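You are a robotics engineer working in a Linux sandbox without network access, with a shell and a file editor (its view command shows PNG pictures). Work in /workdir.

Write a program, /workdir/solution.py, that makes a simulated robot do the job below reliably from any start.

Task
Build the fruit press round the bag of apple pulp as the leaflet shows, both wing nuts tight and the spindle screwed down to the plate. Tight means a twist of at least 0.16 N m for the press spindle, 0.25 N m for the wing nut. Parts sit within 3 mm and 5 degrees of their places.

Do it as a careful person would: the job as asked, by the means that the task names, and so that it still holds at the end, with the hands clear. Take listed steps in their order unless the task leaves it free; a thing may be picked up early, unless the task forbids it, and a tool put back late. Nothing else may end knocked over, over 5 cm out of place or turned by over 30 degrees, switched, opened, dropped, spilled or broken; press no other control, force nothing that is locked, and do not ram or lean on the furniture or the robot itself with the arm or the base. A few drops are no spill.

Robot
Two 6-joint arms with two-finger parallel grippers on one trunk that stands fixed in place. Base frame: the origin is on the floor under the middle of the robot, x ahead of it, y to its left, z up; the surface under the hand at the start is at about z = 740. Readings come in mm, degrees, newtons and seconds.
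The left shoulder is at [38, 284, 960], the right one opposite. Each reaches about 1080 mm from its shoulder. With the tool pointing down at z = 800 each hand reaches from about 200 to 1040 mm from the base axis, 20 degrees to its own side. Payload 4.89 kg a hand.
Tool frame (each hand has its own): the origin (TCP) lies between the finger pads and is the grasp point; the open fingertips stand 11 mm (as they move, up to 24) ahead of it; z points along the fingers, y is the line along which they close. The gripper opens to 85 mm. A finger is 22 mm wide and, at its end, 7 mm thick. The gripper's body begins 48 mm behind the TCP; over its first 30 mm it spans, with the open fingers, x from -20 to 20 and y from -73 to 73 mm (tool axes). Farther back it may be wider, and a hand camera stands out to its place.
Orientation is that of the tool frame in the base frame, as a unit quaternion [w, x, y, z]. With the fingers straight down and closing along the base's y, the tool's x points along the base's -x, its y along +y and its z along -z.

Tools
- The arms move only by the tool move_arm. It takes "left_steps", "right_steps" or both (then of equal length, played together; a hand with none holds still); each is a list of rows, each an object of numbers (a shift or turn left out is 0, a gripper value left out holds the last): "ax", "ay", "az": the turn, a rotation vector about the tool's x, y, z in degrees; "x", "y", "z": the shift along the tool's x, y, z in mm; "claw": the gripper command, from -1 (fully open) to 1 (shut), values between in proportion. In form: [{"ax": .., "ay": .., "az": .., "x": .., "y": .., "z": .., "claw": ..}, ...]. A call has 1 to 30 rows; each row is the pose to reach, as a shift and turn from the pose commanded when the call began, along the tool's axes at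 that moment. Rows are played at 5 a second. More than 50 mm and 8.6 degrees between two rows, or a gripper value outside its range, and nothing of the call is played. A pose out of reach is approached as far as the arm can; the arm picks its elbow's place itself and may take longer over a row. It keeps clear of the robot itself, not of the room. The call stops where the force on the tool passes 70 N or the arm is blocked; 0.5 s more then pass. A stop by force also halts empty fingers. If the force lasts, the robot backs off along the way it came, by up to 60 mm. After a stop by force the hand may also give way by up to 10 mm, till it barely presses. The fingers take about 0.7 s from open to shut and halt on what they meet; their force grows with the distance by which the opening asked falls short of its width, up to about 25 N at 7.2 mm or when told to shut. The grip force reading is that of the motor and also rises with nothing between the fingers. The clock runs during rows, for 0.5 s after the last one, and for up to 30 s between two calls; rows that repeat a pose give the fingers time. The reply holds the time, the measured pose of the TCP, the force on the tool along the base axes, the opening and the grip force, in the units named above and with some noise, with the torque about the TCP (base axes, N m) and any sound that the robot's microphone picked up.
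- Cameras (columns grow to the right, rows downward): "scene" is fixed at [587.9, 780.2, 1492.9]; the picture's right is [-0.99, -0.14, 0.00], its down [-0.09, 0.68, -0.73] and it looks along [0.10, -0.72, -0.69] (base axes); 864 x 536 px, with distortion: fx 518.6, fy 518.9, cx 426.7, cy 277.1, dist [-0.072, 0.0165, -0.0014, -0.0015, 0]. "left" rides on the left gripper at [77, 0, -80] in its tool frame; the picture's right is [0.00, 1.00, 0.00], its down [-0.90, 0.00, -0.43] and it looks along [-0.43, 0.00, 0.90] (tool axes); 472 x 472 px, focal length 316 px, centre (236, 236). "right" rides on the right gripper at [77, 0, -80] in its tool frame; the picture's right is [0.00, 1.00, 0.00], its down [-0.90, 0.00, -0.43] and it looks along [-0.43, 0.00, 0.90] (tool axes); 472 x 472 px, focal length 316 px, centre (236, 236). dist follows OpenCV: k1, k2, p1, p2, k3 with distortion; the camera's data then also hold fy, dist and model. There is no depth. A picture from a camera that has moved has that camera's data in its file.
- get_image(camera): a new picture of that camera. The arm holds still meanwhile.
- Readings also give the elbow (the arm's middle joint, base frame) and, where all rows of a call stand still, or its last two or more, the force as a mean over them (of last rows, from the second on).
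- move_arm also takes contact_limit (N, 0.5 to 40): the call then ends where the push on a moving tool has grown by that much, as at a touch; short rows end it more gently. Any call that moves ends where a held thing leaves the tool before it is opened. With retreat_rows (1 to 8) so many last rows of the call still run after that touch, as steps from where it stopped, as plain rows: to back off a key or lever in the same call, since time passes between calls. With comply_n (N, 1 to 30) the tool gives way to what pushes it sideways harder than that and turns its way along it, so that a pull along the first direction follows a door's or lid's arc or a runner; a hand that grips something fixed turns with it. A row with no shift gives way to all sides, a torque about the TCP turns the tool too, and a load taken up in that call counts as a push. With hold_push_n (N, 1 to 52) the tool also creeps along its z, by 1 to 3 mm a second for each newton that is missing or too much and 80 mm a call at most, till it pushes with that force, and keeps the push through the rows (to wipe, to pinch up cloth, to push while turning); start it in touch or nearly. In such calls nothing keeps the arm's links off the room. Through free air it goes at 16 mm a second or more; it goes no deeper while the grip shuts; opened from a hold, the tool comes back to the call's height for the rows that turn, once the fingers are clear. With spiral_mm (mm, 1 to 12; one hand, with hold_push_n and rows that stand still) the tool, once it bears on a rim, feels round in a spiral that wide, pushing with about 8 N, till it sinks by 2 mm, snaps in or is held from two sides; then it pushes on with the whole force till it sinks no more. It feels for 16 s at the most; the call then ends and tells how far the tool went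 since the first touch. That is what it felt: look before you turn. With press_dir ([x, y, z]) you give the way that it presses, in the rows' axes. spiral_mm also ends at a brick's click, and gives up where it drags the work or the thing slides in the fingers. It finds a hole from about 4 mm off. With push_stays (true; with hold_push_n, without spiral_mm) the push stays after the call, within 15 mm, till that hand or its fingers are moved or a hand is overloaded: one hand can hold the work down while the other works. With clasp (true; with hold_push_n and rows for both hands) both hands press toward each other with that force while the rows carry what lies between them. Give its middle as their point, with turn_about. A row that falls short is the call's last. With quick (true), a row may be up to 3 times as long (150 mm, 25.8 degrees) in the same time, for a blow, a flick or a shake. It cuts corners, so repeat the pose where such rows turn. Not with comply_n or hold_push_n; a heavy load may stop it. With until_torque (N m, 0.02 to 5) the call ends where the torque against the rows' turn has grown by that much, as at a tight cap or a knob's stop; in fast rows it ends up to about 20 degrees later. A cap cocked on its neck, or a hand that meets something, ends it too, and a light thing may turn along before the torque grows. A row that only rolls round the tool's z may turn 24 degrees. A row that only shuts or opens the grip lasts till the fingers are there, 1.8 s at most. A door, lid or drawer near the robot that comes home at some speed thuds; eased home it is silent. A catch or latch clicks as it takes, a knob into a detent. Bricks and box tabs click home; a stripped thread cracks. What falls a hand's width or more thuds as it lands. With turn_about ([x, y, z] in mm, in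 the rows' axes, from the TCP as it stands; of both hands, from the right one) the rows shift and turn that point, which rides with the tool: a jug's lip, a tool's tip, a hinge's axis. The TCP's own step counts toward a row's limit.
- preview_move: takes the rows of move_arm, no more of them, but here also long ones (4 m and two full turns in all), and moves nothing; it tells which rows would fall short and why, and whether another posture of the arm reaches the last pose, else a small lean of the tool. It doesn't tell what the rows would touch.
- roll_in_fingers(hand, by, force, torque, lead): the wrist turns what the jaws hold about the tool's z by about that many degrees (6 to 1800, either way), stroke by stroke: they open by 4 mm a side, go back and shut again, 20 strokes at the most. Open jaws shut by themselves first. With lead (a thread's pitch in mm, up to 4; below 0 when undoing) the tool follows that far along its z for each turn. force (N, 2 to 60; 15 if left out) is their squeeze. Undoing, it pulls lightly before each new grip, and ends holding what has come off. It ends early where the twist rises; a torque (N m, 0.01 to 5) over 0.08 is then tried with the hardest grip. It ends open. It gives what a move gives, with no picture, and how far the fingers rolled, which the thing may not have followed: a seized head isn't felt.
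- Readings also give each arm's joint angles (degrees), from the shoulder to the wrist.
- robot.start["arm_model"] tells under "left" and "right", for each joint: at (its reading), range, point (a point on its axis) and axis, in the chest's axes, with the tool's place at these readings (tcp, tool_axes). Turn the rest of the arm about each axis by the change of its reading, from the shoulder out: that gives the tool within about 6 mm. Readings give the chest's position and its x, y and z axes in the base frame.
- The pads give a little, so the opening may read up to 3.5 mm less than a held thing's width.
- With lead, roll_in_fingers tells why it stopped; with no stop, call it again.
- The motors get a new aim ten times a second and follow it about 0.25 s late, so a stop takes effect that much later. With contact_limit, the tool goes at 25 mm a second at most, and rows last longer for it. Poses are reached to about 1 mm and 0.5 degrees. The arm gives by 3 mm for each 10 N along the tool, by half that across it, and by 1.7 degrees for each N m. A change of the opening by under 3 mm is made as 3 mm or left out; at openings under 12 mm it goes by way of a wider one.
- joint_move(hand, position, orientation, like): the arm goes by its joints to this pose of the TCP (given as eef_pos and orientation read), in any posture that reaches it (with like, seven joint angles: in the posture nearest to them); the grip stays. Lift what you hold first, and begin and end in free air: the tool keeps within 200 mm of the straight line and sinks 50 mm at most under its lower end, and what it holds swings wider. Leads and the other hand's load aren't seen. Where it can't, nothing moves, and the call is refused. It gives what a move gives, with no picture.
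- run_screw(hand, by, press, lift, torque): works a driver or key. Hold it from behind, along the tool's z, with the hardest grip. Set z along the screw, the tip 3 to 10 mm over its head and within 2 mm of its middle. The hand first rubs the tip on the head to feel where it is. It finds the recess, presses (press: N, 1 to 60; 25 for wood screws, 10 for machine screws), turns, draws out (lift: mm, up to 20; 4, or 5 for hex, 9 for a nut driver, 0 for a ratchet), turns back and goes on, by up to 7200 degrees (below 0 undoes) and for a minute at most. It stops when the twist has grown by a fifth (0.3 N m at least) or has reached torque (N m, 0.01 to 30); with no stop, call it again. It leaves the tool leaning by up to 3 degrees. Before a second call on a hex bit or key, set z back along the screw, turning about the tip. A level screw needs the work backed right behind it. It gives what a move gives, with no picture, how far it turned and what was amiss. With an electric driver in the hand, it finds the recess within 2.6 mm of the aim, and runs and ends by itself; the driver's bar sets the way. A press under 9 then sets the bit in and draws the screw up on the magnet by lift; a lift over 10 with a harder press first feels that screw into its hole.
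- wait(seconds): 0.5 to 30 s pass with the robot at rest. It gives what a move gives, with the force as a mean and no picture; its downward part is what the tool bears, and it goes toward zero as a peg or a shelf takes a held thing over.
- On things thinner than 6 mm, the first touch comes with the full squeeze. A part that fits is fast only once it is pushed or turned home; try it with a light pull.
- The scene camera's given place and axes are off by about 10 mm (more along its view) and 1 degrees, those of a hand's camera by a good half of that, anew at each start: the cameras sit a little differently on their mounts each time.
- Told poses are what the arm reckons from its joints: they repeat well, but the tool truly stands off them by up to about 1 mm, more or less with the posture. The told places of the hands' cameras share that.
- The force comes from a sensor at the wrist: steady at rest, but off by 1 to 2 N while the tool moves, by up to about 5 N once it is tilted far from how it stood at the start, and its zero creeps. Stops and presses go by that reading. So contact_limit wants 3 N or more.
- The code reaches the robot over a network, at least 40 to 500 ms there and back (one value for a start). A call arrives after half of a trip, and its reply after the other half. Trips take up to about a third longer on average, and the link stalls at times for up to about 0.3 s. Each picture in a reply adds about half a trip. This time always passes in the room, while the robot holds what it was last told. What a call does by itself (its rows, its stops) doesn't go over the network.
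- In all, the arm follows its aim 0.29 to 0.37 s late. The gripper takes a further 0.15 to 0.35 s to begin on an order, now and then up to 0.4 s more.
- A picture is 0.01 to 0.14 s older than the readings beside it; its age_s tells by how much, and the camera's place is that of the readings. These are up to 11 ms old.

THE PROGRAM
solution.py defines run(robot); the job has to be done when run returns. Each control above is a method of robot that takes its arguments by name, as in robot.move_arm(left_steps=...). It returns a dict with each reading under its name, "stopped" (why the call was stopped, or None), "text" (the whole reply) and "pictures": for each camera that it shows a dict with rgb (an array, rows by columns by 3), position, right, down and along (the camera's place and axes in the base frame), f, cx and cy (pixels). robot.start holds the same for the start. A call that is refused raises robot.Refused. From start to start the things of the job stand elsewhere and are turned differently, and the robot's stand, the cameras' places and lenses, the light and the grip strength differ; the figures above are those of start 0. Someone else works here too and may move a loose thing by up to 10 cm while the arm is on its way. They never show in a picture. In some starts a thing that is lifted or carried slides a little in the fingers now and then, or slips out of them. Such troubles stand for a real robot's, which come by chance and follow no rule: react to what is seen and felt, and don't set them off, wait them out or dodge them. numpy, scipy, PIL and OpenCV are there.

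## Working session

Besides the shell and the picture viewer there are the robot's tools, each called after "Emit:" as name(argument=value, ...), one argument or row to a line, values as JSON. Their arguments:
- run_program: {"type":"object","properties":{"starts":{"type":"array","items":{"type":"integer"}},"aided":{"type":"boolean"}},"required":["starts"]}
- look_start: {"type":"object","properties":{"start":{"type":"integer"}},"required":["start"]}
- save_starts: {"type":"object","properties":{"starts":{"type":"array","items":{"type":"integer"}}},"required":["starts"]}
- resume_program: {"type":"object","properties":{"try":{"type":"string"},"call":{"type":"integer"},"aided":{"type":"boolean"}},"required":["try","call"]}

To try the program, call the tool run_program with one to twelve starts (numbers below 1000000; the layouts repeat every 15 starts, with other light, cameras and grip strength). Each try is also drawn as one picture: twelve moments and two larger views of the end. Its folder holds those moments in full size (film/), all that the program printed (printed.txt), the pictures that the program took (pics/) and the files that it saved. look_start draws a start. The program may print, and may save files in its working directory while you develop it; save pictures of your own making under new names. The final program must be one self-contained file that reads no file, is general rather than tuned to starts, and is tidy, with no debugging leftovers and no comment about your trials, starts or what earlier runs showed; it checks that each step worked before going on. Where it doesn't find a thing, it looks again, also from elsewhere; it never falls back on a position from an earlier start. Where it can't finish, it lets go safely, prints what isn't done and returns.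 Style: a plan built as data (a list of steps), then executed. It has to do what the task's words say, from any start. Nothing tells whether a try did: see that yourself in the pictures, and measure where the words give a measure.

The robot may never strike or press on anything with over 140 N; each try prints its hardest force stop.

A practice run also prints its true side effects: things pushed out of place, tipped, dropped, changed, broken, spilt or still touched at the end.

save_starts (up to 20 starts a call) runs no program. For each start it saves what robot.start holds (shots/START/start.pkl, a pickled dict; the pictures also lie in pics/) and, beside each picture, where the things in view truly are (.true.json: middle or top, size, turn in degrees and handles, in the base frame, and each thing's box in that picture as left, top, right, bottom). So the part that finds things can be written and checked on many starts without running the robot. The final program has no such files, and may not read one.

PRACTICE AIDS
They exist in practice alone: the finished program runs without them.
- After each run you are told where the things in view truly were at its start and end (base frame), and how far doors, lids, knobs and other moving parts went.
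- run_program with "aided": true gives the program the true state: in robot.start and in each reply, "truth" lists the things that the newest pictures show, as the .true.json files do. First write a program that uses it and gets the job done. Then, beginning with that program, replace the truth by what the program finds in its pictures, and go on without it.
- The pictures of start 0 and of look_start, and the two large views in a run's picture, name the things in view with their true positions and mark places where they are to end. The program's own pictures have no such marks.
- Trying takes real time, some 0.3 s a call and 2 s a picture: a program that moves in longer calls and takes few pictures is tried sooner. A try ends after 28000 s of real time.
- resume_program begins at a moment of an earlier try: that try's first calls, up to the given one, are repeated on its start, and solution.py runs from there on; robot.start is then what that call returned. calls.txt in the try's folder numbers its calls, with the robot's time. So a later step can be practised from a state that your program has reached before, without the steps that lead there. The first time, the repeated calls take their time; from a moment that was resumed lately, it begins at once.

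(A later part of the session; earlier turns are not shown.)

```bash
cd /workdir/dev; cat t_smoke.py; cat /tmp/exp_injected.py; cat devhook.py; cat build.py
```

```text
"""Kinematic stand-in with perception stubbed out: runs the control logic; python t_smoke.py LAYOUT [drop probability]"""
import sys; args=sys.argv[1:]; sys.argv=sys.argv[:1]; exec(open('/workdir/dev/t_plan.py').read().split("if __name__")[0])
import inspect, copy, traceback
rng=np.random.default_rng(int(args[2]) if len(args)>2 else 0); PDROP=float(args[1]) if len(args)>1 else 0
class DEV:
    t=0
    @staticmethod
    def log(*a):
        if a[0] in ('LEG','PULL'): print(f'{DEV.t:5.0f}',*[np.round(x,0) if isinstance(x,np.ndarray) else x for x in a])
    reply=look=survey=snap=staticmethod(lambda *a:None)
    @staticmethod
    def begin(r,b,plan): r.b=b; return plan
    @staticmethod
    def step(b,plan): pass
    @staticmethod
    def trouble(e): print('   ',' < '.join(f.name for f in traceback.extract_tb(e.__traceback__)[:0:-1]))
def frames(): return {f.function:f.frame.f_locals for f in inspect.stack(0)[::-1]}
RESTS={'nut':[lying(7.5,10,98),np.eye(4)],'spindle':[lying(8,48.5,87,6)],'stave':[lying(5,46),lying(5,46),lying(15,46,roll=90)],'bag':[lying(28.5,33),np.eye(4)]}
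class Robot:
    class Refused(Exception): pass
    def __init__(s):
        s.P={'left':shift(519,212,1087)@pointing(),'right':shift(640,-332,1104)@pointing()}; s.o={h:85. for h in HANDS}; s.f=0; s.tw=0; s.turned=0; s.start=s.reply(); s.fallen=None
    def reply(s,stopped=None):
        r={'stopped':stopped,'t':DEV.t}
        for h in HANDS:
            q=Rotation.from_matrix(s.P[h][:3,:3]).as_quat(); r.update({h+'_eef_pos':s.P[h][:3,3].tolist(),h+'_orientation':[q[3],*q[:3]],h+'_force':[0,0,s.f],h+'_wrist_torque':[0,0,s.tw],h+'_opening':s.o[h]})
        return r
    def wait(s,seconds): DEV.t+=seconds+.3; return s.reply()
    def get_image(s,camera): DEV.t+=.5; return {'pictures':{camera:None}}
    def move_arm(s,left_steps=None,right_steps=None,**o):
        h='left' if left_steps else 'right'; rows=left_steps or right_steps; F=frames(); P0=last=s.P[h]; assert 1<=len(rows)<=30; arm=s.b.arms[h]; stop=None
        for r in rows:
            assert all(isinstance(v,(float,int)) for v in r.values()),r
            P=P0@shift(*[r.get(k,0) for k in 'xyz'])@turn([r.get(k,0) for k in ('ax','ay','az')]); d,a=gap(last,P)
            if d>50 or a>(24 if set(r)<={'az','z'} else 8.6): raise s.Refused(f'row too long {d} {a}')
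            if joints_for(h,P,-5) is None: print('   UNREACHABLE',P[:3,3],solve_arm(h,P),list(F)[-5:])
            last=P
            if 'claw' in r:
                w=(1-r['claw'])*42.5
                if w<1: w=F['close_on']['grasp'].width if 'close_on' in F else F['screw']['grasp'].width
                s.o[h]=w; s.tw=0
        DEV.t+=.2*len(rows)+.8; s.P[h]=last; s.f=-5 if 'caught' in F else 0
        if 'until_torque' in o and F['screw']['left']<.01: stop='torque'
        if 'tighten' in F: s.tw+=.15
        if arm.part and 'travel' in F and arm.part.kind in RESTS and rng.random()<PDROP*(0.3 if arm.part.kind=='stave' else 2) and s.o[h]>0:
            s.o[h]=0; sc=s.b.scene; p=arm.part; room=sc.room(p); src=p.pose[:2,3]
            for _ in range(500):
                u=rng.uniform(0,1); xy=src*(1-u)+last[:2,3]*u+rng.normal(0,35,2); pose=stand(*xy,TABLE,rng.uniform(0,360))@RESTS[p.kind][rng.integers(len(RESTS[p.kind]))]; pts=carry(pose,skin_of(p.kind,5))
                if room.heights[cells_of(pts)].max()==0 and sc.table[cells_of(pts)].all(): break
            s.fallen=p,pose; print('DROP',p.kind,xy.round(),round(lean_of(pose)))
        return s.reply(stop)
def survey(self,first=0):
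    if self.scene.pan is None: self.scene=scene_of(int(args[0]))
    for hand in HANDS:
        arm=self.use(hand)
        for pose in survey_poses(hand,first%3):
            self.travel(arm,pose)
            if arm.opening<84: arm.grip(85)
    if R.fallen: self.scene.loose.append(Part(R.fallen[0].kind,R.fallen[1])); R.fallen=None
    self.scene.loose=[Part(p.kind,p.pose) for p in self.scene.loose]; self.just_looked=True
Builder.survey=survey; PLAN[0].action=survey; Arm.picture=lambda s:None; Builder.look_in_hand=lambda *a:None
import lib; lib.DEV=DEV; lib.refit=lambda *a,**k:(np.eye(4),1.0)
R=Robot(); t=time.time(); run(R); print('robot time',round(DEV.t),'cpu',round(time.time()-t))


# practice only: let parts go on the way, to exercise the recoveries
_travel = Builder.travel
def _dropping(self, arm, goal, opening=None):
    rng = DEV.__dict__.get('rng') or np.random.default_rng(int(DEV.os.getcwd().split('start')[-1])); DEV.rng = rng
    DEV.dropped = DEV.__dict__.get('dropped', [])
    caller = DEV.traceback.extract_stack()[-2].name; outer = DEV.traceback.extract_stack()[-3].name
    if arm.part and outer == 'carry_out' and (len(DEV.dropped) < 3 or arm.part.kind == 'spindle') and DEV.dropped.count(arm.part.kind) < 1 + (arm.part.kind == 'stave') and rng.random() < {'stave': 0.03, 'nut': 0.35, 'spindle': 0.9, 'bag': 0.45}.get(arm.part.kind, 0.25):
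        way = self.scene.room(arm.part), arm.hand, arm.aim, goal, arm.points(arm.opening)
        poses = low_route(*way, self.scene.inland) or route(*way, 35)
        rows = [row for a, b in zip([arm.aim] + poses, poses) for row in between(a, b, 48, 8.4)]
        k = int(min(len(rows), rng.integers(5, 27))); kind, width = arm.part.kind, arm.opening; DEV.dropped.append(kind)
        arm.play(rows[:max(k - 3, 1)]); arm.lost, arm.part = arm.part, None
        arm.play(rows[max(k - 3, 1):k + 1], min(width + 12, 85))
        DEV.log('INJECTED', kind, 'row', k, 'of', len(rows), arm.pose[:3, 3], 'from pan', norm((arm.pose - self.scene.pan.pose)[:2, 3]))
        raise Trouble(f'the {kind} was let go for practice')
    _travel(self, arm, goal, opening)
Builder.travel = _dropping


class DEV:
    import pickle, traceback, time, os, json
    file = None; n = 0; t = 0.0; truth = None; calls = 0; robot = None; seen = []
    @classmethod
    def log(c, *a):
        c.file = c.file or open('log.txt', 'w')
        print(f'{c.t:6.0f}', *[np.round(x, 1).tolist() if isinstance(x, np.ndarray) else round(float(x), 2) if isinstance(x, (float, np.floating)) else x for x in a], file=c.file); c.file.flush()
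    @classmethod
    def reply(c, arm, r):
        c.t = r['t']; c.calls += 1
        for l in r.get('text', '').split('\n'):
            if not l.startswith(('left_', 'right_', 't:', 'chest', 'left joints', 'right joints')) and 'force on the tool changed' not in l and 'torque grew' not in l and l.strip(): c.log('   TEXT', l[:170])
    @classmethod
    def snap(c, arm):
        r = arm.robot.get_image(camera=arm.hand); c.truth = r.get('truth'); c.seen = (c.seen + [c.truth])[-24:]; c.n += 1; c.shot = r['pictures'][arm.hand]
        return c.shot
    @classmethod
    def true_of(c, part):
        N = {'press pan': 'pan', 'stave': 'stave', 'muslin pulp bag': 'bag', 'steel hoop': 'hoop', 'pressing plate': 'plate', 'cross beam': 'beam', 'wing nut': 'nut', 'press spindle': 'spindle'}
        T = [t for t in c.truth or [] if N.get(t['name']) == part.kind]
        if not T: return ''
        m = carry(part.pose, {'pan': [0, -10.3, 94], 'stave': [0, 0, 46], 'bag': [0, 0, 33], 'hoop': [0, 0, 8], 'plate': [0, 0, 21.5], 'beam': [0, 0, 11], 'nut': [0, 0, 10], 'spindle': [0, 0, 48.5]}[part.kind])
        t = min(T, key=lambda t: norm(np.array(t['centre']) - m)); e = m - t['centre']
        y = '' if part.kind in ('hoop', 'plate') else f" y{wrap(yaw_of(part.pose) - t['yaw'], 180):.0f}"
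        return f"ERR {np.round(e, 1).tolist()}{y} tilt {min(lean_of(part.pose), 180 - lean_of(part.pose)):.1f}/{t['tilt']}"
    @classmethod
    def look(c, tag, b, arm, picture, group, change, share):
        p = group[0]; m = middle_of(p)[:3, 3]; d = carry(change, m) - m; a = rotvec(change)
        if tag == 'hand': R = arm.pose[:3, :3]; d = d @ R; a = a @ R
        c.log(f'   #{c.n} {tag} {p.kind} share {share:.2f} d', d, 'a', a, c.true_of(Part(p.kind, change @ p.pose)))
        c.os.makedirs('looks', exist_ok=True)
        c.pickle.dump(dict(png=cv2.imencode('.png', np.uint8(picture.rgb))[1], pose=picture.pose, focal=picture.focal, centre=picture.centre, tint=picture.tint, mount=arm.mount, opening=arm.opening,
                           group=[b.scene.parts.index(g) for g in group], parts=[(q.kind, q.pose) for q in b.scene.parts], change=change, share=share, truth=c.truth, hand=arm.hand), open(f'looks/{c.n:03d}_{tag}.pkl', 'wb'))
    @classmethod
    def survey(c, b, missing, pictures):
        if c.t > 200:
            c.os.makedirs('looks', exist_ok=True)
            c.pickle.dump(dict(pics=[dict(png=cv2.imencode('.jpg', np.uint8(p.rgb), [cv2.IMWRITE_JPEG_QUALITY, 97, cv2.IMWRITE_JPEG_SAMPLING_FACTOR, cv2.IMWRITE_JPEG_SAMPLING_FACTOR_444])[1], pose=p.pose, focal=p.focal, centre=p.centre, tint=p.tint, clear=np.packbits(p.clear > 0.5)) for p in pictures[-24:]],
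                               parts=[(q.kind, q.pose) for q in b.scene.parts], seated=len(b.scene.seated), truth=c.seen), open(f'looks/{c.n:03d}_survey.pkl', 'wb'))
        c.log('SURVEY missing', missing, 'cpu', c.time.process_time(), *[f'{p.kind[:3]}({m[0]:.0f},{m[1]:.0f},{m[2]:.0f}'+(f',t{p.trust:.2f},l{lean_of(p.pose):.0f})' if p.trust<1 and p.kind!='pan' else ')') for p in b.scene.parts if p not in b.scene.seated.values() for m in [middle_of(p)[:3, 3]]])
    @classmethod
    def step(c, b, plan):
        c.log('STEP', plan[0].name, 'call', c.calls + c.n - 2, 'cpu', round(c.time.process_time()))
        c.os.makedirs('state', exist_ok=True); s = b.scene
        c.pickle.dump(dict(name=plan[0].name, pan=s.pan and s.pan.pose, seated={SEATS.index(k): p.pose for k, p in s.seated.items()}, loose=[(p.kind, p.pose) for p in s.loose], clutter=s.clutter.astype(np.float16), table=s.table,
                           arms={h: (a.mount, a.tint, a.aim) for h, a in b.arms.items()}), open(f'state/{c.calls + c.n - 2:04d}.pkl', 'wb'))
    @classmethod
    def trouble(c, e):
        c.log('TROUBLE', e, '|', ' < '.join(f.name for f in c.traceback.extract_tb(e.__traceback__)[:0:-1]))
    @classmethod
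    def begin(c, robot, b, plan):
        opt = c.json.load(open('/workdir/dev/options.json')) if robot.start['t'] > 0 else {}
        if robot.start['t'] > 0:
            d = c.pickle.load(open(opt['state'], 'rb')); s = b.scene
            s.pan = Part('pan', d['pan']); s.seated = {SEATS[k]: Part(SEATS[k].kind, p) for k, p in d['seated'].items()}; s.loose = [Part(*p) for p in d['loose']]
            s.clutter = d['clutter'].astype(np.float32); s.table = d['table']
            for h, a in b.arms.items(): a.mount, a.tint, a.aim = d['arms'][h]
            plan = plan[[p.name for p in plan].index(d['name']):]
            c.calls += int(opt['state'][-8:-4])
        if opt.get('stop'): plan = plan[:[p.name for p in plan].index(opt['stop'])]
        return plan
import glob,sys,re,json
dev=len(sys.argv)<2 or sys.argv[1]!='final'
src=''.join(open(f).read() for f in sorted(glob.glob('/workdir/dev/p[0-9]_*.py')))
out=[]
for l in src.split('\n'):
    if l.endswith('#dev:replace'):
        if dev: out[-1]=l
    elif dev or not l.endswith('#dev'): out.append(l)
src='\n'.join(out)
import os
if dev: src+=open('/workdir/dev/devhook.py').read()+(open('/workdir/dev/exp.py').read() if os.path.exists('/workdir/dev/exp.py') else '')
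open('/workdir/solution.py','w').write(src); compile(src,'s','exec'); print('built',len(src.split('\n')),'lines','dev' if dev else 'FINAL')
```

```bash
cd /workdir/dev; export OMP_NUM_THREADS=1; (for a in "0 0.2 1" "3 0.2 2" "7 0.2 3"; do echo "== $a"; timeout 250 python t_smoke.py $a 2>&1 | grep -v "LEG" | tail -22; done) > /tmp/s1.txt & (for a in "10 0.2 4" "5 0.2 5" "12 0.2 6"; do echo "== $a"; timeout 250 python t_smoke.py $a 2>&1 | grep -v LEG | tail -22; done) > /tmp/s2.txt; wait; cat /tmp/s1.txt /tmp/s2.txt
```

```text
== 0 0.2 1
Traceback (most recent call last):
  File "/workdir/dev/t_smoke.py", line 63, in <module>
    R=Robot(); t=time.time(); run(R); print('robot time',round(DEV.t),'cpu',round(time.time()-t))
                              ~~~^^^
  File "/tmp/all.py", line 2158, in run
    plan[0].action(builder, *plan[0].arguments)
    ~~~~~~~~~~~~~~^^^^^^^^^^^^^^^^^^^^^^^^^^^^^
  File "/tmp/all.py", line 1996, in bring_pan
    goal = handy_place(self.scene)
  File "/tmp/all.py", line 1395, in handy_place
    inland = scene.inland
             ^^^^^^^^^^^^
  File "/tmp/all.py", line 1155, in inland
    return cv2.distanceTransform(self.table, cv2.DIST_L2, 5) * CELL
           ~~~~~~~~~~~~~~~~~~~~~~~~~~~~~~~~~~~~~~~~~~~~~~~~~~^~~~~~
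TypeError: unsupported operand type(s) for *: 'NoneType' and 'float'
== 3 0.2 2
Traceback (most recent call last):
  File "/workdir/dev/t_smoke.py", line 63, in <module>
    R=Robot(); t=time.time(); run(R); print('robot time',round(DEV.t),'cpu',round(time.time()-t))
                              ~~~^^^
  File "/tmp/all.py", line 2158, in run
    plan[0].action(builder, *plan[0].arguments)
    ~~~~~~~~~~~~~~^^^^^^^^^^^^^^^^^^^^^^^^^^^^^
  File "/tmp/all.py", line 1996, in bring_pan
    goal = handy_place(self.scene)
  File "/tmp/all.py", line 1395, in handy_place
    inland = scene.inland
             ^^^^^^^^^^^^
  File "/tmp/all.py", line 1155, in inland
    return cv2.distanceTransform(self.table, cv2.DIST_L2, 5) * CELL
           ~~~~~~~~~~~~~~~~~~~~~~~~~~~~~~~~~~~~~~~~~~~~~~~~~~^~~~~~
TypeError: unsupported operand type(s) for *: 'NoneType' and 'float'
== 7 0.2 3
Traceback (most recent call last):
  File "/workdir/dev/t_smoke.py", line 63, in <module>
    R=Robot(); t=time.time(); run(R); print('robot time',round(DEV.t),'cpu',round(time.time()-t))
                              ~~~^^^
  File "/tmp/all.py", line 2158, in run
    plan[0].action(builder, *plan[0].arguments)
    ~~~~~~~~~~~~~~^^^^^^^^^^^^^^^^^^^^^^^^^^^^^
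  File "/tmp/all.py", line 1996, in bring_pan
    goal = handy_place(self.scene)
  File "/tmp/all.py", line 1395, in handy_place
    inland = scene.inland
             ^^^^^^^^^^^^
  File "/tmp/all.py", line 1155, in inland
    return cv2.distanceTransform(self.table, cv2.DIST_L2, 5) * CELL
           ~~~~~~~~~~~~~~~~~~~~~~~~~~~~~~~~~~~~~~~~~~~~~~~~~~^~~~~~
TypeError: unsupported operand type(s) for *: 'NoneType' and 'float'
== 10 0.2 4
Traceback (most recent call last):
  File "/workdir/dev/t_smoke.py", line 63, in <module>
    R=Robot(); t=time.time(); run(R); print('robot time',round(DEV.t),'cpu',round(time.time()-t))
                              ~~~^^^
  File "/tmp/all.py", line 2158, in run
    plan[0].action(builder, *plan[0].arguments)
    ~~~~~~~~~~~~~~^^^^^^^^^^^^^^^^^^^^^^^^^^^^^
  File "/tmp/all.py", line 1996, in bring_pan
    goal = handy_place(self.scene)
  File "/tmp/all.py", line 1395, in handy_place
    inland = scene.inland
             ^^^^^^^^^^^^
  File "/tmp/all.py", line 1155, in inland
    return cv2.distanceTransform(self.table, cv2.DIST_L2, 5) * CELL
           ~~~~~~~~~~~~~~~~~~~~~~~~~~~~~~~~~~~~~~~~~~~~~~~~~~^~~~~~
TypeError: unsupported operand type(s) for *: 'NoneType' and 'float'
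== 5 0.2 5
Traceback (most recent call last):
  File "/workdir/dev/t_smoke.py", line 63, in <module>
    R=Robot(); t=time.time(); run(R); print('robot time',round(DEV.t),'cpu',round(time.time()-t))
                              ~~~^^^
  File "/tmp/all.py", line 2158, in run
    plan[0].action(builder, *plan[0].arguments)
    ~~~~~~~~~~~~~~^^^^^^^^^^^^^^^^^^^^^^^^^^^^^
  File "/tmp/all.py", line 1996, in bring_pan
    goal = handy_place(self.scene)
  File "/tmp/all.py", line 1395, in handy_place
    inland = scene.inland
             ^^^^^^^^^^^^
  File "/tmp/all.py", line 1155, in inland
    return cv2.distanceTransform(self.table, cv2.DIST_L2, 5) * CELL
           ~~~~~~~~~~~~~~~~~~~~~~~~~~~~~~~~~~~~~~~~~~~~~~~~~~^~~~~~
TypeError: unsupported operand type(s) for *: 'NoneType' and 'float'
== 12 0.2 6
Traceback (most recent call last):
  File "/workdir/dev/t_smoke.py", line 63, in <module>
    R=Robot(); t=time.time(); run(R); print('robot time',round(DEV.t),'cpu',round(time.time()-t))
                              ~~~^^^
  File "/tmp/all.py", line 2158, in run
    plan[0].action(builder, *plan[0].arguments)
    ~~~~~~~~~~~~~~^^^^^^^^^^^^^^^^^^^^^^^^^^^^^
  File "/tmp/all.py", line 1996, in bring_pan
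    goal = handy_place(self.scene)
  File "/tmp/all.py", line 1395, in handy_place
    inland = scene.inland
             ^^^^^^^^^^^^
  File "/tmp/all.py", line 1155, in inland
    return cv2.distanceTransform(self.table, cv2.DIST_L2, 5) * CELL
           ~~~~~~~~~~~~~~~~~~~~~~~~~~~~~~~~~~~~~~~~~~~~~~~~~~^~~~~~
TypeError: unsupported operand type(s) for *: 'NoneType' and 'float'
```

```bash
cd /workdir/dev; cat p5_plan.py
```

```text
# ---------------------------------------------------------------- grasps

@dataclass(eq=False)
class Grasp:
    pose: np.ndarray    # the TCP in the part's frame
    width: float        # of the part between the pads
    opening: float      # of the fingers as they come and go
    cost: float
    fits: bool          # exact enough to put the part into its seat
    spin: float = 0     # by which the closing fingers turn the part on the table
    rough: bool = False  # takes the part as it lies, and may turn it anyhow


def grasp_family(bases, lowest, depth, width, opening, tilts, cost=0.0, fits=90, spins=(0,)):
    """Grasps down the z axis of each base that close along its y, the fingertips reaching down to `lowest`.

    They tilt about a point `depth` behind the tips; those tilted by no more than `fits` may seat the part.
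    """
    grasps = []
    for base, yaw, tilt, spin in itertools.product(bases, (0, 180), sorted({sign * tilt for tilt in tilts for sign in (1, -1)}), spins):
        pivot = lowest + depth * np.cos(np.radians(tilt)) + 8 * np.sin(np.radians(abs(tilt)))
        pose = base @ shift(z=pivot) @ pointing(yaw, tilt) @ shift(z=depth - finger_tip(width))
        grasps.append(Grasp(pose, width, opening, cost + abs(abs(tilt) - tilts[0]) / 25 + max(tilt - 30, 0) / 30, abs(tilt) <= fits, spin))
    return grasps


def spins(step, span=360):
    return [turn(Z * angle) for angle in range(0, span, step)]


def lying_bases(height, tilt=90.0):
    """Bases on a part's axis whose z points up when the part lies on its front or its back."""
    return [spin @ shift(z=height) @ turn(X * -tilt) @ turn(Z * 90) for spin in spins(180)]


@dataclass
class Handling:
    grasps: list
    twins: list         # turns that leave the part fit for its seat
    over: float = 0     # height over the seat where it is clear of the press
    entry: float = 0    # height over the seat just before it begins to enter
    home: float = 0     # a part that stops no higher than this over its seat has gone in
    guides: tuple = ()  # what shows best where the seat is
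    lift: float = 10    # how far it has to rise to come free of where it rests
    aside: float = 3    # a part that is seen no farther than this beside its seat is in it


UPRIGHT, END_FOR_END = np.eye(4), shift(z=92) @ turn(X * 180)
HANDLING = {
    "pan": Handling(grasp_family([socket_pose(UPRIGHT, k) for k in range(8)], 3.5, 6, 16, 24, (0, 15)), [UPRIGHT], lift=0),
    "bag": Handling(grasp_family([UPRIGHT], 33, 15, 57, 76, (0, 12, 24, 36))
                    + grasp_family([turn(Z * 90)], 33, 15, 74, 85, (0, 12, 24, 36), 3, fits=-1)
                    + grasp_family(lying_bases(33), -12, 15, 74, 85, (45, 35, 55, 20, 0), 3, fits=-1)
                    + grasp_family([spin @ lying_bases(33)[0] @ turn(Z * 90) for spin in spins(20)], -6, 15, 66, 85, (0, 20), 5, fits=-1),
                    spins(180), 42, 26, 22, ("pan",), 20, 2.2),
    "stave": Handling(grasp_family([UPRIGHT, END_FOR_END], 70.5, 8, 10, 24, (0, 15, 30, 45), fits=30)
                      + grasp_family([UPRIGHT, END_FOR_END], 70.5, 8, 10, 38, (15, 30), 1.3, 30, (-25, 25))
                      + grasp_family(lying_bases(46) + lying_bases(70) + lying_bases(22), -3, 5, 30, 44, (45, 30, 38, 52, 60, 68), 1, fits=0)
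                      + grasp_family(lying_bases(46) + lying_bases(78) + lying_bases(14), -3, 5, 30, 38, (0, 15), 3, fits=-1)
                      + grasp_family(lying_bases(46) + lying_bases(70) + lying_bases(22), 0, 4, 30, 42, (45, 30, 60), 3.5, fits=-1)
                      + grasp_family(lying_bases(46), -3, 5, 30, 76, (45, 60), 4, 0, (-40, 40))
                      + grasp_family([turn(Z * 90) @ base for base in lying_bases(46)], -5, 8, 10, 24, (45, 30, 15, 0), 3, fits=-1),
                      spins(180) + [END_FOR_END @ spin for spin in spins(180)], 100, 21, 7, ("pan",)),
    "hoop": Handling(grasp_family([spin @ shift(y=53.5) for spin in spins(20)], 4.4, 6, 20, 40, (0, 12, 24, 36, 48), fits=36), spins(15), 34, 19, 6, ("pan", "stave")),
    "plate": Handling(grasp_family(spins(12, 180), 22.4, 10, 30, 44, (0, 12, 24, 36, 48), fits=36), spins(15), 46, 34, 14, ("pan",), aside=2.2),
    "beam": Handling(grasp_family([UPRIGHT], 4.3, 8, 36, 52, (0, 12, 24, 36))
                     + grasp_family([shift(side * 32) for side in (-1, 1)], 3.2, 6, 24, 33, (0, 20, 40), 3, fits=-1)
                     + grasp_family(spins(30, 180)[1:], 16.8, 4, 36, 48, (0, 20), 5, fits=-1), spins(180), 40, 29, 6),
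    "nut": Handling(grasp_family([UPRIGHT], 3.2, 5, 16.5, 36, (0, 12, 24, 36, 48), fits=0)
                    + grasp_family([turn(Z * 20), turn(Z * -20)], 3.2, 5, 16.5, 36, (12, 24, 36, 48), 1, fits=-1)
                    + grasp_family([turn(Z * angle) for angle in (0, 20, -20)], 3.2, 5, 16.5, 27, (0, 12, 24, 36, 48, 58), 2.5, fits=-1)
                    + grasp_family([UPRIGHT], 3.2, 5, 16.5, 50, (12, 24, 36, 48), 4, -1, (-45, 45))
                    + grasp_family([turn(Z * 90)], 8, 6, 39, 54, (0, 12, 24, 36, 48), 0.5, fits=-1)
                    + grasp_family(lying_bases(16, 98), -4.5, 5, 39, 54, (44, 38, 50, 20, 0), 3, fits=-1)
                    + grasp_family(lying_bases(16, 98), -3, 5, 39, 48, (44, 38, 50, 20, 0), 4.5, fits=-1)
                    + grasp_family([base @ turn(Z * 90) for base in lying_bases(9)], -5, 5, 16, 30, (0, 20, 40), 6, fits=-1),
                    spins(15), 16, 6, 9, ("pan", "beam"), aside=5),
    "spindle": Handling(grasp_family([UPRIGHT], 78.3, 10, 20, 40, (0, 12, 24))
                        + grasp_family([turn(Z * angle) for angle in range(60, 121, 10)], 41.5, 16, 12, 28, (60, 66), 1.5)
                        + grasp_family(lying_bases(57, 87), -6.3, 6, 12, 28, (27, 20, 36, 0), 3)
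                        + grasp_family([base @ turn(Z * 90) @ shift(side * 27) for base in lying_bases(88, 87) for side in (-1, 1)],
                                       -7, 6, 12.6, 26, (0, 20, 40), 4, fits=-1), spins(10), 18, 7, 10, ("beam",), 45, 5),
}
PRESS_GRASPS = (grasp_family([turn(Z * angle) @ shift(0, 83, 58) @ turn(X * -28) for angle in (*range(-40, 41, 10), 140, 160, 200, 220)], -7, 5, 9, 18, (0,))
                + [Grasp(spin @ shift(104, 0, 45) @ pointing(180, 45) @ shift(z=-14), 26, 44, 0, False) for spin in spins(180)])
SET_DOWN = 20.0


@dataclass
class Thread:
    pitch: float
    catch: float        # the turn that lets it catch
    travel: float       # from there to where it is tight
    twist: float        # what to tighten it to
    opening: float      # of the fingers as they go back for a new stroke
    rise: float         # of the hand meanwhile


THREADS = {"nut": Thread(1.25, 72, 7.5, 0.42, 52, 0), "spindle": Thread(5, 16, 25.5, 0.34, 85, 13)}
ROLL_SENSE = {"left": -1, "right": 1}


@dataclass(eq=False)
class Seat:
    """A part's place in the pan's frame."""
    name: str
    kind: str
    pose: np.ndarray


SEATS = ([Seat("the bag in the pan", "bag", shift(z=PAN_FLOOR))]
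         + [Seat(f"stave {k + 1} in its socket", "stave", socket_pose(UPRIGHT, k)) for k in range(8)]
         + [Seat("the hoop on the staves", "hoop", shift(z=129)), Seat("the plate on the bag", "plate", shift(z=116)),
            Seat("the beam on the posts", "beam", shift(z=165))]
         + [Seat(f"wing nut {k + 1} on its post", "nut", shift(side * POST, 0, STUD_TOP - 1)) for k, side in enumerate((-1, 1))]
         + [Seat("the spindle in the beam", "spindle", shift(z=185))])


# ---------------------------------------------------------------- room and routes

@functools.lru_cache(maxsize=None)
def gripper_points(opening):
    return np.vstack([solid.skin(5) for solid in finger_solids(opening)] + [solid.skin(8) for solid in HAND_SOLIDS])


def tool_points(opening, kind=None, held=None):
    """Points on the gripper, and on the part that it holds, in the tool frame."""
    points = gripper_points(round(opening))
    return points if kind is None else np.vstack([points, carry(held, skin_of(kind, 5))])


class Room:
    """The space over the table that is free."""

    def __init__(self, heights):
        self.heights = heights
        self.close = TABLE + 1.5 + cv2.dilate(heights, disc(2))
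        self.ample = TABLE + 14 + cv2.dilate(heights, np.ones((27, 27)))
        coarse = cv2.dilate(heights, np.ones((5, 5)))[::5, ::5]
        self.tops = np.c_[CORNER + 5 * CELL * np.argwhere(coarse > 0), TABLE + coarse[coarse > 0]]

    def admits(self, hand, tool, points, ample=False):
        """Whether the tool with these points on it, and the wrist behind it, touch nothing."""
        points = carry(tool, points)
        if (points[:, 2] < (self.ample if ample else self.close)[cells_of(points)]).any():
            return False
        elbow, *wrist = arm_shape(hand, solve_arm(hand, tool)[0])[1]
        links = np.vstack([wrist, np.linspace(wrist[0], elbow, 5)[1:3]])
        offsets = links[:, None] - self.tops[self.tops[:, 2] > links[:, 2].min() - 80]
        return bool(links[:, 2].min() > TABLE + 80 and (norm(np.maximum(offsets, [-np.inf, -np.inf, 0])) > (80 if ample else 68)).all())

    def covers(self, part):
        """Whether something lies over the part."""
        points = carry(part.pose, skin_of(part.kind, 5))
        return bool((TABLE + self.heights[cells_of(points)] > points[:, 2].max() + 3).any())


def foot_of(hand):
    return carry(MIRROR[hand], ARM_FOOT)


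def at_ease(hand, *poses):
    """Whether the arm reaches these poses with something to spare."""
    return all(joints_for(hand, pose, spare=5) is not None for pose in poses)


def climb(hand, pose, points, floor):
    """Poses up from here till the points clear the floor, drawn in toward the shoulder where the arm is too short."""
    rise = max(floor - carry(pose, points)[:, 2].min(), 0)
    inward, count = unit((foot_of(hand) - pose[:3, 3]) * [1, 1, 0]), int(np.ceil(rise / 24))
    poses = [pose]
    for _ in range(count):
        pose = shift(z=rise / count) @ pose
        while solve_arm(hand, pose)[1] > MAX_STRETCH - 1.5:
            pose = shift(*inward * 1.5) @ pose
        poses.append(pose)
    return poses


def climb_is_free(room, hand, poses, points):
    return all(room.admits(hand, pose, points) for pose in poses if norm(pose[:2, 3] - poses[0][:2, 3]) > 1)


def sweep(hand, start, goal):
    """Close-set poses on the way by the joints from one pose to another."""
    first, last = solve_arm(hand, start)[0], solve_arm(hand, goal)[0]
    distance, angle = gap(start, goal)
    count = int(max(distance / 4, angle, abs(last - first).max())) + 2
    return [start] + [arm_shape(hand, joints)[0] for joints in np.linspace(first, last, count)[1:-1]] + [goal]


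def thinned(way, step):
    """As few of the poses of a way as keep its rows within a step; without the first."""
    poses = way[:1]
    for pose, following in zip(way[1:], way[2:]):
        distance, angle = gap(poses[-1], following)
        if distance > step or angle > 8:
            poses.append(pose)
    return poses[1:] + way[-1:]


def route(room, hand, start, goal, points, step):
    """A free way between two tool poses: up, across and down."""
    for floor in TABLE + np.array([120, 165, 210, 255, 305]):
        up, down = climb(hand, start, points, floor), climb(hand, goal, points, floor)
        across = thinned(sweep(hand, up[-1], down[-1]), step)
        if (climb_is_free(room, hand, up, points) and climb_is_free(room, hand, down, points)
                and all(joints_for(hand, pose) is not None and room.admits(hand, pose, points, True) for pose in across)):
            return up[1:] + up[-1:] * (len(up) > 1) + across + down[::-1]
    raise Trouble("there is no free way for the arm")


def bent_ways(hand, start, goal):
    """The direct way between two poses, and ways that swing out to either side of it."""
    direct = sweep(hand, start, goal)
    aside = np.cross(Z, (goal - start)[:3, 3])
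    aside *= 260 / max(norm(aside), 260)
    for bend, peak in [(0, 0.5), *itertools.product((0.2, -0.2, 0.45, -0.45, 0.7, -0.7), (0.28, 0.5, 0.72))]:
        swings = bend * np.sin(np.interp(np.linspace(0, 1, len(direct)), (0, peak, 1), (0, np.pi / 2, 0)))
        yield [start] + thinned([shift(*swing * aside) @ pose for swing, pose in zip(swings, direct)], 22)


def low_route(room, hand, start, goal, points, inland):
    """A free way on which a held part would come to least harm if it fell: low, over bare table and off its edge; or None."""
    options = []
    for way in bent_ways(hand, start, goal):
        places, rows = np.array(way)[:, :3, 3], np.arange(len(way))
        lowest = places[:, 2] + [(room.ample[cells_of(at)] - at[:, 2]).max() for pose in way for at in [carry(pose, points)]]
        risks = 60 * (room.ample[cells_of(places)] > TABLE + 15) + 4 * np.maximum(70 - inland[cells_of(places)], 0)
        for extra in (6, 40):
            needs = lowest + extra
            needs[[0, -1]] = np.maximum(needs[[0, -1]], places[[0, -1], 2])
            heights = (needs - 36 * abs(rows[:, None] - rows)).max(1)
            options.append(((heights - TABLE + risks).sum(), way, heights))
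    for _, way, heights in sorted(options, key=lambda option: option[0]):
        poses = [shift(z=height - pose[2, 3]) @ pose for pose, height in zip(way, heights)]
        if all(joints_for(hand, pose, spare=2) is not None for pose in poses) and all(room.admits(hand, pose, points, True) for pose in poses):
            return between(start, poses[0], 24) + poses + between(poses[-1], goal, 24)
    return None


# ---------------------------------------------------------------- planning what carries what

@dataclass
class Leg:
    """One hand takes a part and puts it somewhere: into a seat, or on the table if there is none."""
    part: Part
    hand: str
    grasp: Grasp
    goal: np.ndarray
    seat: Seat = None


@dataclass
class Scene:
    """What is known to be on the table."""
    pan: Part = None
    seated: dict = field(default_factory=dict)
    loose: list = field(default_factory=list)
    lost: Part = None
    clutter: np.ndarray = field(default_factory=lambda: np.zeros(CELLS, np.float32))
    fixtures: np.ndarray = field(default_factory=lambda: np.zeros(CELLS, np.float32))
    table: np.ndarray = None
    tried: dict = field(default_factory=collections.Counter)

    @property
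    def press(self):
        return [self.pan, *self.seated.values()] if self.pan else []

    @property
    def parts(self):
        return self.press + self.loose

    @property
    def inland(self):
        """For each cell, how far it lies from the table's edge."""
        return cv2.distanceTransform(self.table, cv2.DIST_L2, 5) * CELL

    def room(self, *without):
        return Room(np.maximum(self.clutter, height_map([part for part in self.parts if part not in without])))

    def lose(self, part):
        """Note that a part no longer lies where it was last known to be."""
        self.loose.remove(part)
        self.lost = part

    def move_press(self, pose):
        change = pose @ inverse(self.pan.pose)
< truncated lines 291-342 >
...grasp, over) or not can_come_and_go(room, hand, tool, backed_off(tool, True), grasp):
        return False
    points = tool_points(grasp.width, kind, inverse(grasp.pose))
    return climb_is_free(room, hand, climb(hand, shift(z=over) @ tool, points, TABLE + 210), points)


def ways_to_take(room, part):
    grasps = sorted(HANDLING[part.kind].grasps, key=lambda grasp: grasp.cost)
    return [(hand, grasp) for grasp in grasps for hand in HANDS if can_take(room, hand, part, grasp)]


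def seatings(kind, goal):
    """The poses through which a part goes in its seat while it is held."""
    return [goal, goal @ turn(Z * -THREADS[kind].catch)] if kind in THREADS else [goal]


def way_to_seat(room, hand, grasp, seat, pan):
    """The best of the poses in which this grasp can put a part into the seat, or None."""
    handling = HANDLING[seat.kind]
    goals = [pan @ seat.pose @ twin for twin in handling.twins if grasp.fits]
    goals = [goal for goal in goals if reaches_goal(hand, goal, grasp, handling.over)]

    def awkwardness(goal):
        joints, stretch = solve_arm(hand, goal @ grasp.pose)
        wanted = -90 * ROLL_SENSE[hand] if seat.kind in THREADS and lean_of(grasp.pose) > 179 else 0
        return abs(joints[5] - wanted) + abs(joints[4] - 90) + 2 * max(stretch - 780, 0)

    return next((goal for goal in sorted(goals, key=awkwardness)
                 if all(can_put(room, hand, seat.kind, pose, grasp, handling.over) for pose in seatings(seat.kind, goal))), None)


def free_spots(scene, room, part, rest, step, keep_out=np.False_):
    """Poses for a part that rests in this way on bare table, the handiest first."""
    radius = norm(carry(rest, skin_of(part.kind, 5))[:, :2]).max()
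    bare = np.uint8((room.heights == 0) & (scene.table > 0) & ~keep_out)
    clearance = cv2.distanceTransform(np.pad(bare, 1), cv2.DIST_L2, 5)[1:-1, 1:-1] * CELL
    places = np.stack(np.meshgrid(np.arange(630, 930, step), np.arange(-500, 620, step)), -1).reshape(-1, 2)
    spare = clearance[cells_of(places)] - min(radius, 30)
    cost = norm(places - scene.pan.pose[:2, 3]) + 0.3 * norm(places - part.pose[:2, 3]) - 5 * np.minimum(spare, 65)
    for place in places[spare > 18][np.argsort(cost[spare > 18])][:400]:
        for yaw in range(0, 360, 30):
            pose = stand(*place, TABLE, yaw) @ rest
            if clearance[cells_of(carry(pose, skin_of(part.kind, 8)))].min() > 18:
                yield pose


def way_to_table(scene, room, part, takes, seat=None, keep_out=np.False_):
    """A leg that stands the part up where a hand can take it on to the seat, if one is given; or None."""
    handling = HANDLING[part.kind]
    plain = [(hand, grasp) for grasp in handling.grasps for hand in HANDS if grasp.fits and grasp.cost < 0.5]
    onward = [(hand, grasp) for hand, grasp in plain if seat is None or way_to_seat(room, hand, grasp, seat, scene.pan.pose) is not None]
    ends = [UPRIGHT, END_FOR_END] if part.kind == "stave" else [UPRIGHT]
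    takes = [(hand, grasp) for hand, grasp in takes if any((end @ grasp.pose)[2, 2] < -0.35 for end in ends)]
    for count in (6, 40):
        for spot in free_spots(scene, room, part, UPRIGHT, 15.0, keep_out) if takes and onward and part.kind != "spindle" else ():
            if all(norm(foot_of(hand)[:2] - spot[:2, 3]) > 890 for hand in {hand for hand, _ in onward}):
                continue
            ways = ((hand, grasp, spot @ end) for hand, grasp in takes[:count] for end in ends if can_put(room, hand, part.kind, spot @ end, grasp, SET_DOWN))
            way = next(ways, None)
            if way and any(can_take(room, hand, Part(part.kind, spot), grasp) for hand, grasp in onward):
                return Leg(part, *way)
    return None


def straight_way(scene, room, part, takes, seat):
    """A leg that brings the part into the seat, or None."""
    ways = ((hand, grasp, way_to_seat(room, hand, grasp, seat, scene.pan.pose)) for hand, grasp in takes)
    return next((Leg(part, *way, seat) for way in ways if way[2] is not None), None)


def way_to_lay(scene, room, part, takes, seat):
    """A leg that lays the part on its side in another place or direction, from where it can go on; or None."""
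    for rest in (look.rest for look in LOOKS if look.kind == part.kind and lean_of(look.rest) > 45 and takes):
        for spot in itertools.islice(free_spots(scene, room, part, rest, 45.0), 360):
            ways = ((hand, grasp, spot @ side) for hand, grasp in takes[:30] for side in spins(180) if can_put(room, hand, part.kind, spot @ side, grasp, SET_DOWN))
            way, laid = next(ways, None), Part(part.kind, spot)
            onward = [take for take in ways_to_take(room, laid) if take[1].cost < 3.5] if way else []
            if onward and (straight_way(scene, room, laid, onward, seat) or way_to_table(scene, room, laid, onward, seat)):
                return Leg(part, *way)
    return None


def pinches(part):
    """Rough grasps all over a part as it lies; those that are deep, central, upright and square to its sides cost least."""
    points, middle = carry(part.pose, skin_of(part.kind, 2)), middle_of(part)
    for yaw, tilt in itertools.product(range(0, 360, 15), (0, 20, 40, 55)):
        frame = middle @ pointing(yaw, tilt)
        local = carry(inverse(frame), points)
        for along, depth in itertools.product(np.linspace(local[:, 0].min(), local[:, 0].max(), 7)[1:-1], (6, 9, 13, 20, 30)):
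            slab = local[abs(local[:, 0] - along) < 9]
            tips = slab[:, 2].min() + depth
            held, above = slab[slab[:, 2] < tips], slab[slab[:, 2] < tips - 3]
            width = np.ptp(held[:, 1])
            sides = held[held[:, 1] < held[:, 1].min() + 1], held[held[:, 1] > held[:, 1].max() - 1]
            if 3 < width < 72 and width - np.ptp(above[:, 1]) < 2.5:
                askew = max(0, max(side[:, 0].min() for side in sides) - min(side[:, 0].max() for side in sides))
                pose = inverse(part.pose) @ frame @ shift(along, held[:, 1].min() + width / 2, tips - finger_tip(width))
                yield Grasp(pose, width, width + 12, 12 / depth + abs(along) / 20 + tilt / 40 + askew / 4, False, rough=True)


def way_to_shift(scene, part):
    """A leg that pinches a part wherever the fingers get at it and lays it on bare table, or None."""
    room = scene.room(part)
    takes = ((hand, grasp) for grasp in sorted(pinches(part), key=lambda grasp: grasp.cost) for hand in HANDS if can_take(room, hand, part, grasp))
    rest = inverse(middle_of(part)) @ part.pose
    rest = shift(z=-carry(rest, skin_of(part.kind, 2))[:, 2].min()) @ rest
    takes, spots = list(itertools.islice(takes, 8)), itertools.islice(free_spots(scene, room, part, rest, 30.0), 240)
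    ways = ((hand, grasp, spot) for spot in spots for hand, grasp in takes if can_put(room, hand, part.kind, spot, grasp, SET_DOWN))
    return next((Leg(part, *way) for way in ways), None)


def next_leg(scene, seat):
    """The next leg on the cheapest way of a loose part into the seat, or None; grasps that were tried in vain cost more."""
    options = []
    for part in (part for part in scene.loose if part.kind == seat.kind):
        room = scene.room(part)
        takes = sorted(ways_to_take(room, part), key=lambda take: take[1].cost + scene.tried[take])
        leg = straight_way(scene, room, part, takes, seat)
        cost = 8 * room.covers(part) + norm(part.pose[:2, 3] - scene.pan.pose[:2, 3]) / 600 + (leg.grasp.cost if leg else 4)
        options.append((cost, leg, (scene, room, part, takes, seat)))
    legs = (leg or way_to_table(*case) or way_to_lay(*case) for _, leg, case in sorted(options, key=lambda option: option[0]))
    return next(filter(None, legs), None)


def pan_is_handy(scene, pan, seats, spindle_takes, spare):
    """Whether, with the pan at this pose, an upright hand gets over every seat and the spindle can be brought."""
    staves = [part.pose[:3, 3] for part in scene.loose if part.kind == "stave"] or [pan[:3, 3]]
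    stave_hand = min(HANDS, key=lambda hand: norm(foot_of(hand) - np.mean(staves, 0)))
    for seat in seats:
        handling = HANDLING[seat.kind]
        over = shift(z=max(handling.over, 28)) @ pan @ seat.pose @ next(grasp.pose for grasp in handling.grasps if grasp.cost == 0)
        hands = {"stave": [stave_hand], "nut": HANDS, "spindle": HANDS}.get(seat.kind)
        if hands and all(solve_arm(hand, over)[1] > MAX_STRETCH - spare for hand in hands):
            return False
        if seat.kind == "spindle" and spindle_takes and not any(
                all(solve_arm(hand, shift(z=handling.over) @ pose @ grasp.pose)[1] < MAX_STRETCH - spare and reaches_goal(hand, pose, grasp, handling.over)
                    for pose in seatings(seat.kind, goal))
                for hand, grasp in spindle_takes for goal in [pan @ seat.pose @ twin for twin in handling.twins[::2]]):
            return False
    return True


def swept_by_pan(start, goal):
    """The cells that the pan's feet may cross on a straight way, and those that its upper parts cross."""
    feet, whole = np.zeros((2, *CELLS), np.uint8)
    for pose in [start] + between(start, goal, 8, 4):
        row, column = cells_of(pose[:3, 3])
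        cv2.circle(feet, (int(column), int(row)), int((PAN_RADIUS + 5) / CELL), 1, -1)
        whole[cells_of(carry(pose, skin_of("pan", 5)))] = 1
    return feet > 0, cv2.dilate(whole, disc(7)) > 0


def newly_swept(start, goal):
    """The same, less those that the pan covers to begin with."""
    (feet, whole), (under, around) = swept_by_pan(start, goal), swept_by_pan(start, start)
    return feet & ~under, whole & ~(under | around)


def in_pans_way(scene, feet, whole):
    """The loose parts that the pan would meet in these cells."""
    skins = [(part, carry(part.pose, skin_of(part.kind, 5))) for part in scene.loose]
    return [part for part, points in skins if (feet[cells_of(points)] | whole[cells_of(points)] & (points[:, 2] > TABLE + 35)).any()]


def handy_place(scene, shunned=None):
    """The nearest pose of the pan that is handy, that it can be pulled to, and that is well away from a shunned point."""
    start, seats = scene.pan.pose, [seat for seat in SEATS if seat not in scene.seated]
    spindles = [part for part in scene.loose if part.kind == "spindle" and lean_of(part.pose) < 45]
    takes = [take for take in ways_to_take(Room(scene.clutter), spindles[0]) if take[1].fits] if spindles else []
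    takes = [take for hand in HANDS for take in [take for take in takes if take[0] == hand][::-3][:6]]
    if shunned is None and pan_is_handy(scene, start, seats, takes, 10):
        return start
    moves = np.array(list(itertools.product(range(-240, 161, 10), range(-240, 241, 10), [0] if scene.seated else range(-60, 61, 10))))
    costs = norm(moves[:, :2]) + 1.3 * abs(moves[:, 2])
    if shunned is not None:
        distances = norm(start[:2, 3] + moves[:, :2] - shunned[:2])
        costs = np.where(distances > norm(start[:2, 3] - shunned[:2]) + 45, costs + 3 * np.maximum(165 - distances, 0), np.inf)
    inland = scene.inland
    movable = functools.lru_cache(None)(lambda part: part.kind != "spindle" and bool(ways_to_take(scene.room(part), part)))
    best, best_cost = None, np.inf
    for cost, (dx, dy, spin) in sorted(zip(costs, moves.tolist())):
        if cost >= best_cost:
            break
        goal = shift(dx, dy) @ start @ turn(Z * spin)
        if inland[cells_of(goal[:3, 3])] < PAN_RADIUS + 10 or not pan_is_handy(scene, goal, seats, takes, 18):
            continue
        feet, whole = newly_swept(start, goal)
        if (scene.clutter[feet] > 0).any() or (scene.clutter[whole] > 35).any():
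            continue
        blockers = in_pans_way(scene, feet, whole)
        if cost + 50 * len(blockers) < best_cost and all(map(movable, blockers)) and (not scene.seated or way_to_pull(scene, goal, blockers)):
            best, best_cost = goal, cost + 50 * len(blockers)
    if best is None:
        raise Trouble("there is no place within reach for the pan")
    return best


def leg_out_of_the_way(scene, goal):
    """A leg that moves a part which the pan would meet, or which the press built at this pose would shut in; or None."""
    moving = goal is not scene.pan.pose
    blockers = in_pans_way(scene, *newly_swept(scene.pan.pose, goal)) if moving else []
    for part in blockers + [part for part in scene.loose if part.kind != "spindle"]:
        last = max(k for k, seat in enumerate(SEATS) if seat.kind == part.kind)
        press = np.maximum(scene.clutter, height_map([Part("pan", goal)] + [Part(seat.kind, goal @ seat.pose) for seat in SEATS[:last]]))
        if part in blockers or not ways_to_take(Room(press), part):
            room = scene.room(part)
            later = Room(np.maximum(room.heights, press))
            leg = way_to_table(scene, later, part, ways_to_take(room, part), None, np.logical_or(*swept_by_pan(scene.pan.pose, goal)))
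            if leg:
                return leg
    if blockers:
        raise Trouble(f"a {blockers[0].kind} cannot be got out of the pan's way")
    return None


def view_of_press(room, hand, pan):
    """A tool pose from which the camera sees both posts, side by side."""
    middle = carry(pan, 165 * Z)
    axis = np.cross(unit((middle - foot_of(hand)) * [1, 1, 0]), Z)
    for tilt, distance in itertools.product(range(0, 41, 10), (110, 160)):
        poses = [shift(*middle) @ turn(axis * tilt) @ pointing(yaw_of(pan) + spin) @ shift(z=-distance) for spin in (90, -90)]
        poses = [pose for pose in poses if at_ease(hand, pose) and room.admits(hand, pose, tool_points(85), True)]
        if poses:
            return min(poses, key=lambda pose: abs(solve_arm(hand, pose)[0][5]))
    raise Trouble(f"the {hand} camera cannot get over the press")


def way_to_pull(scene, goal, without=()):
    """A hand and a grasp that can pull the pan to this pose, or None: on a socket while it is empty, else on its rim or a lug."""
    start, others = scene.pan.pose, scene.room(*scene.press, *without)
    room = others if scene.seated else scene.room()
    ahead = unit(goal[:3, 3] - start[:3, 3]) @ start[:3, :3]
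    if scene.seated:
        leads = [(unit(grasp.pose[:3, 3] * [1, 1, 0]) @ ahead, grasp) for grasp in PRESS_GRASPS]
        costs = [(-abs(lead + 0.02), grasp) for lead, grasp in leads if abs(lead) > 0.93]
    else:
        costs = [(grasp.cost - grasp.pose[:3, 3] @ ahead / 50, grasp) for grasp in HANDLING["pan"].grasps]
    for (_, grasp), hand in itertools.product(sorted(costs, key=lambda entry: entry[0]), HANDS):
        tool, tools = start @ grasp.pose, [pose @ grasp.pose for pose in between(start, goal, 12, 6)]
        if (at_ease(hand, tool, backed_off(tool), *tools, backed_off(tools[-1], True)) and can_come_and_go(room, hand, tool, backed_off(tool), grasp)
                and all(others.admits(hand, pose, tool_points(grasp.opening)) for pose in tools)):
            return hand, grasp
    return None
```

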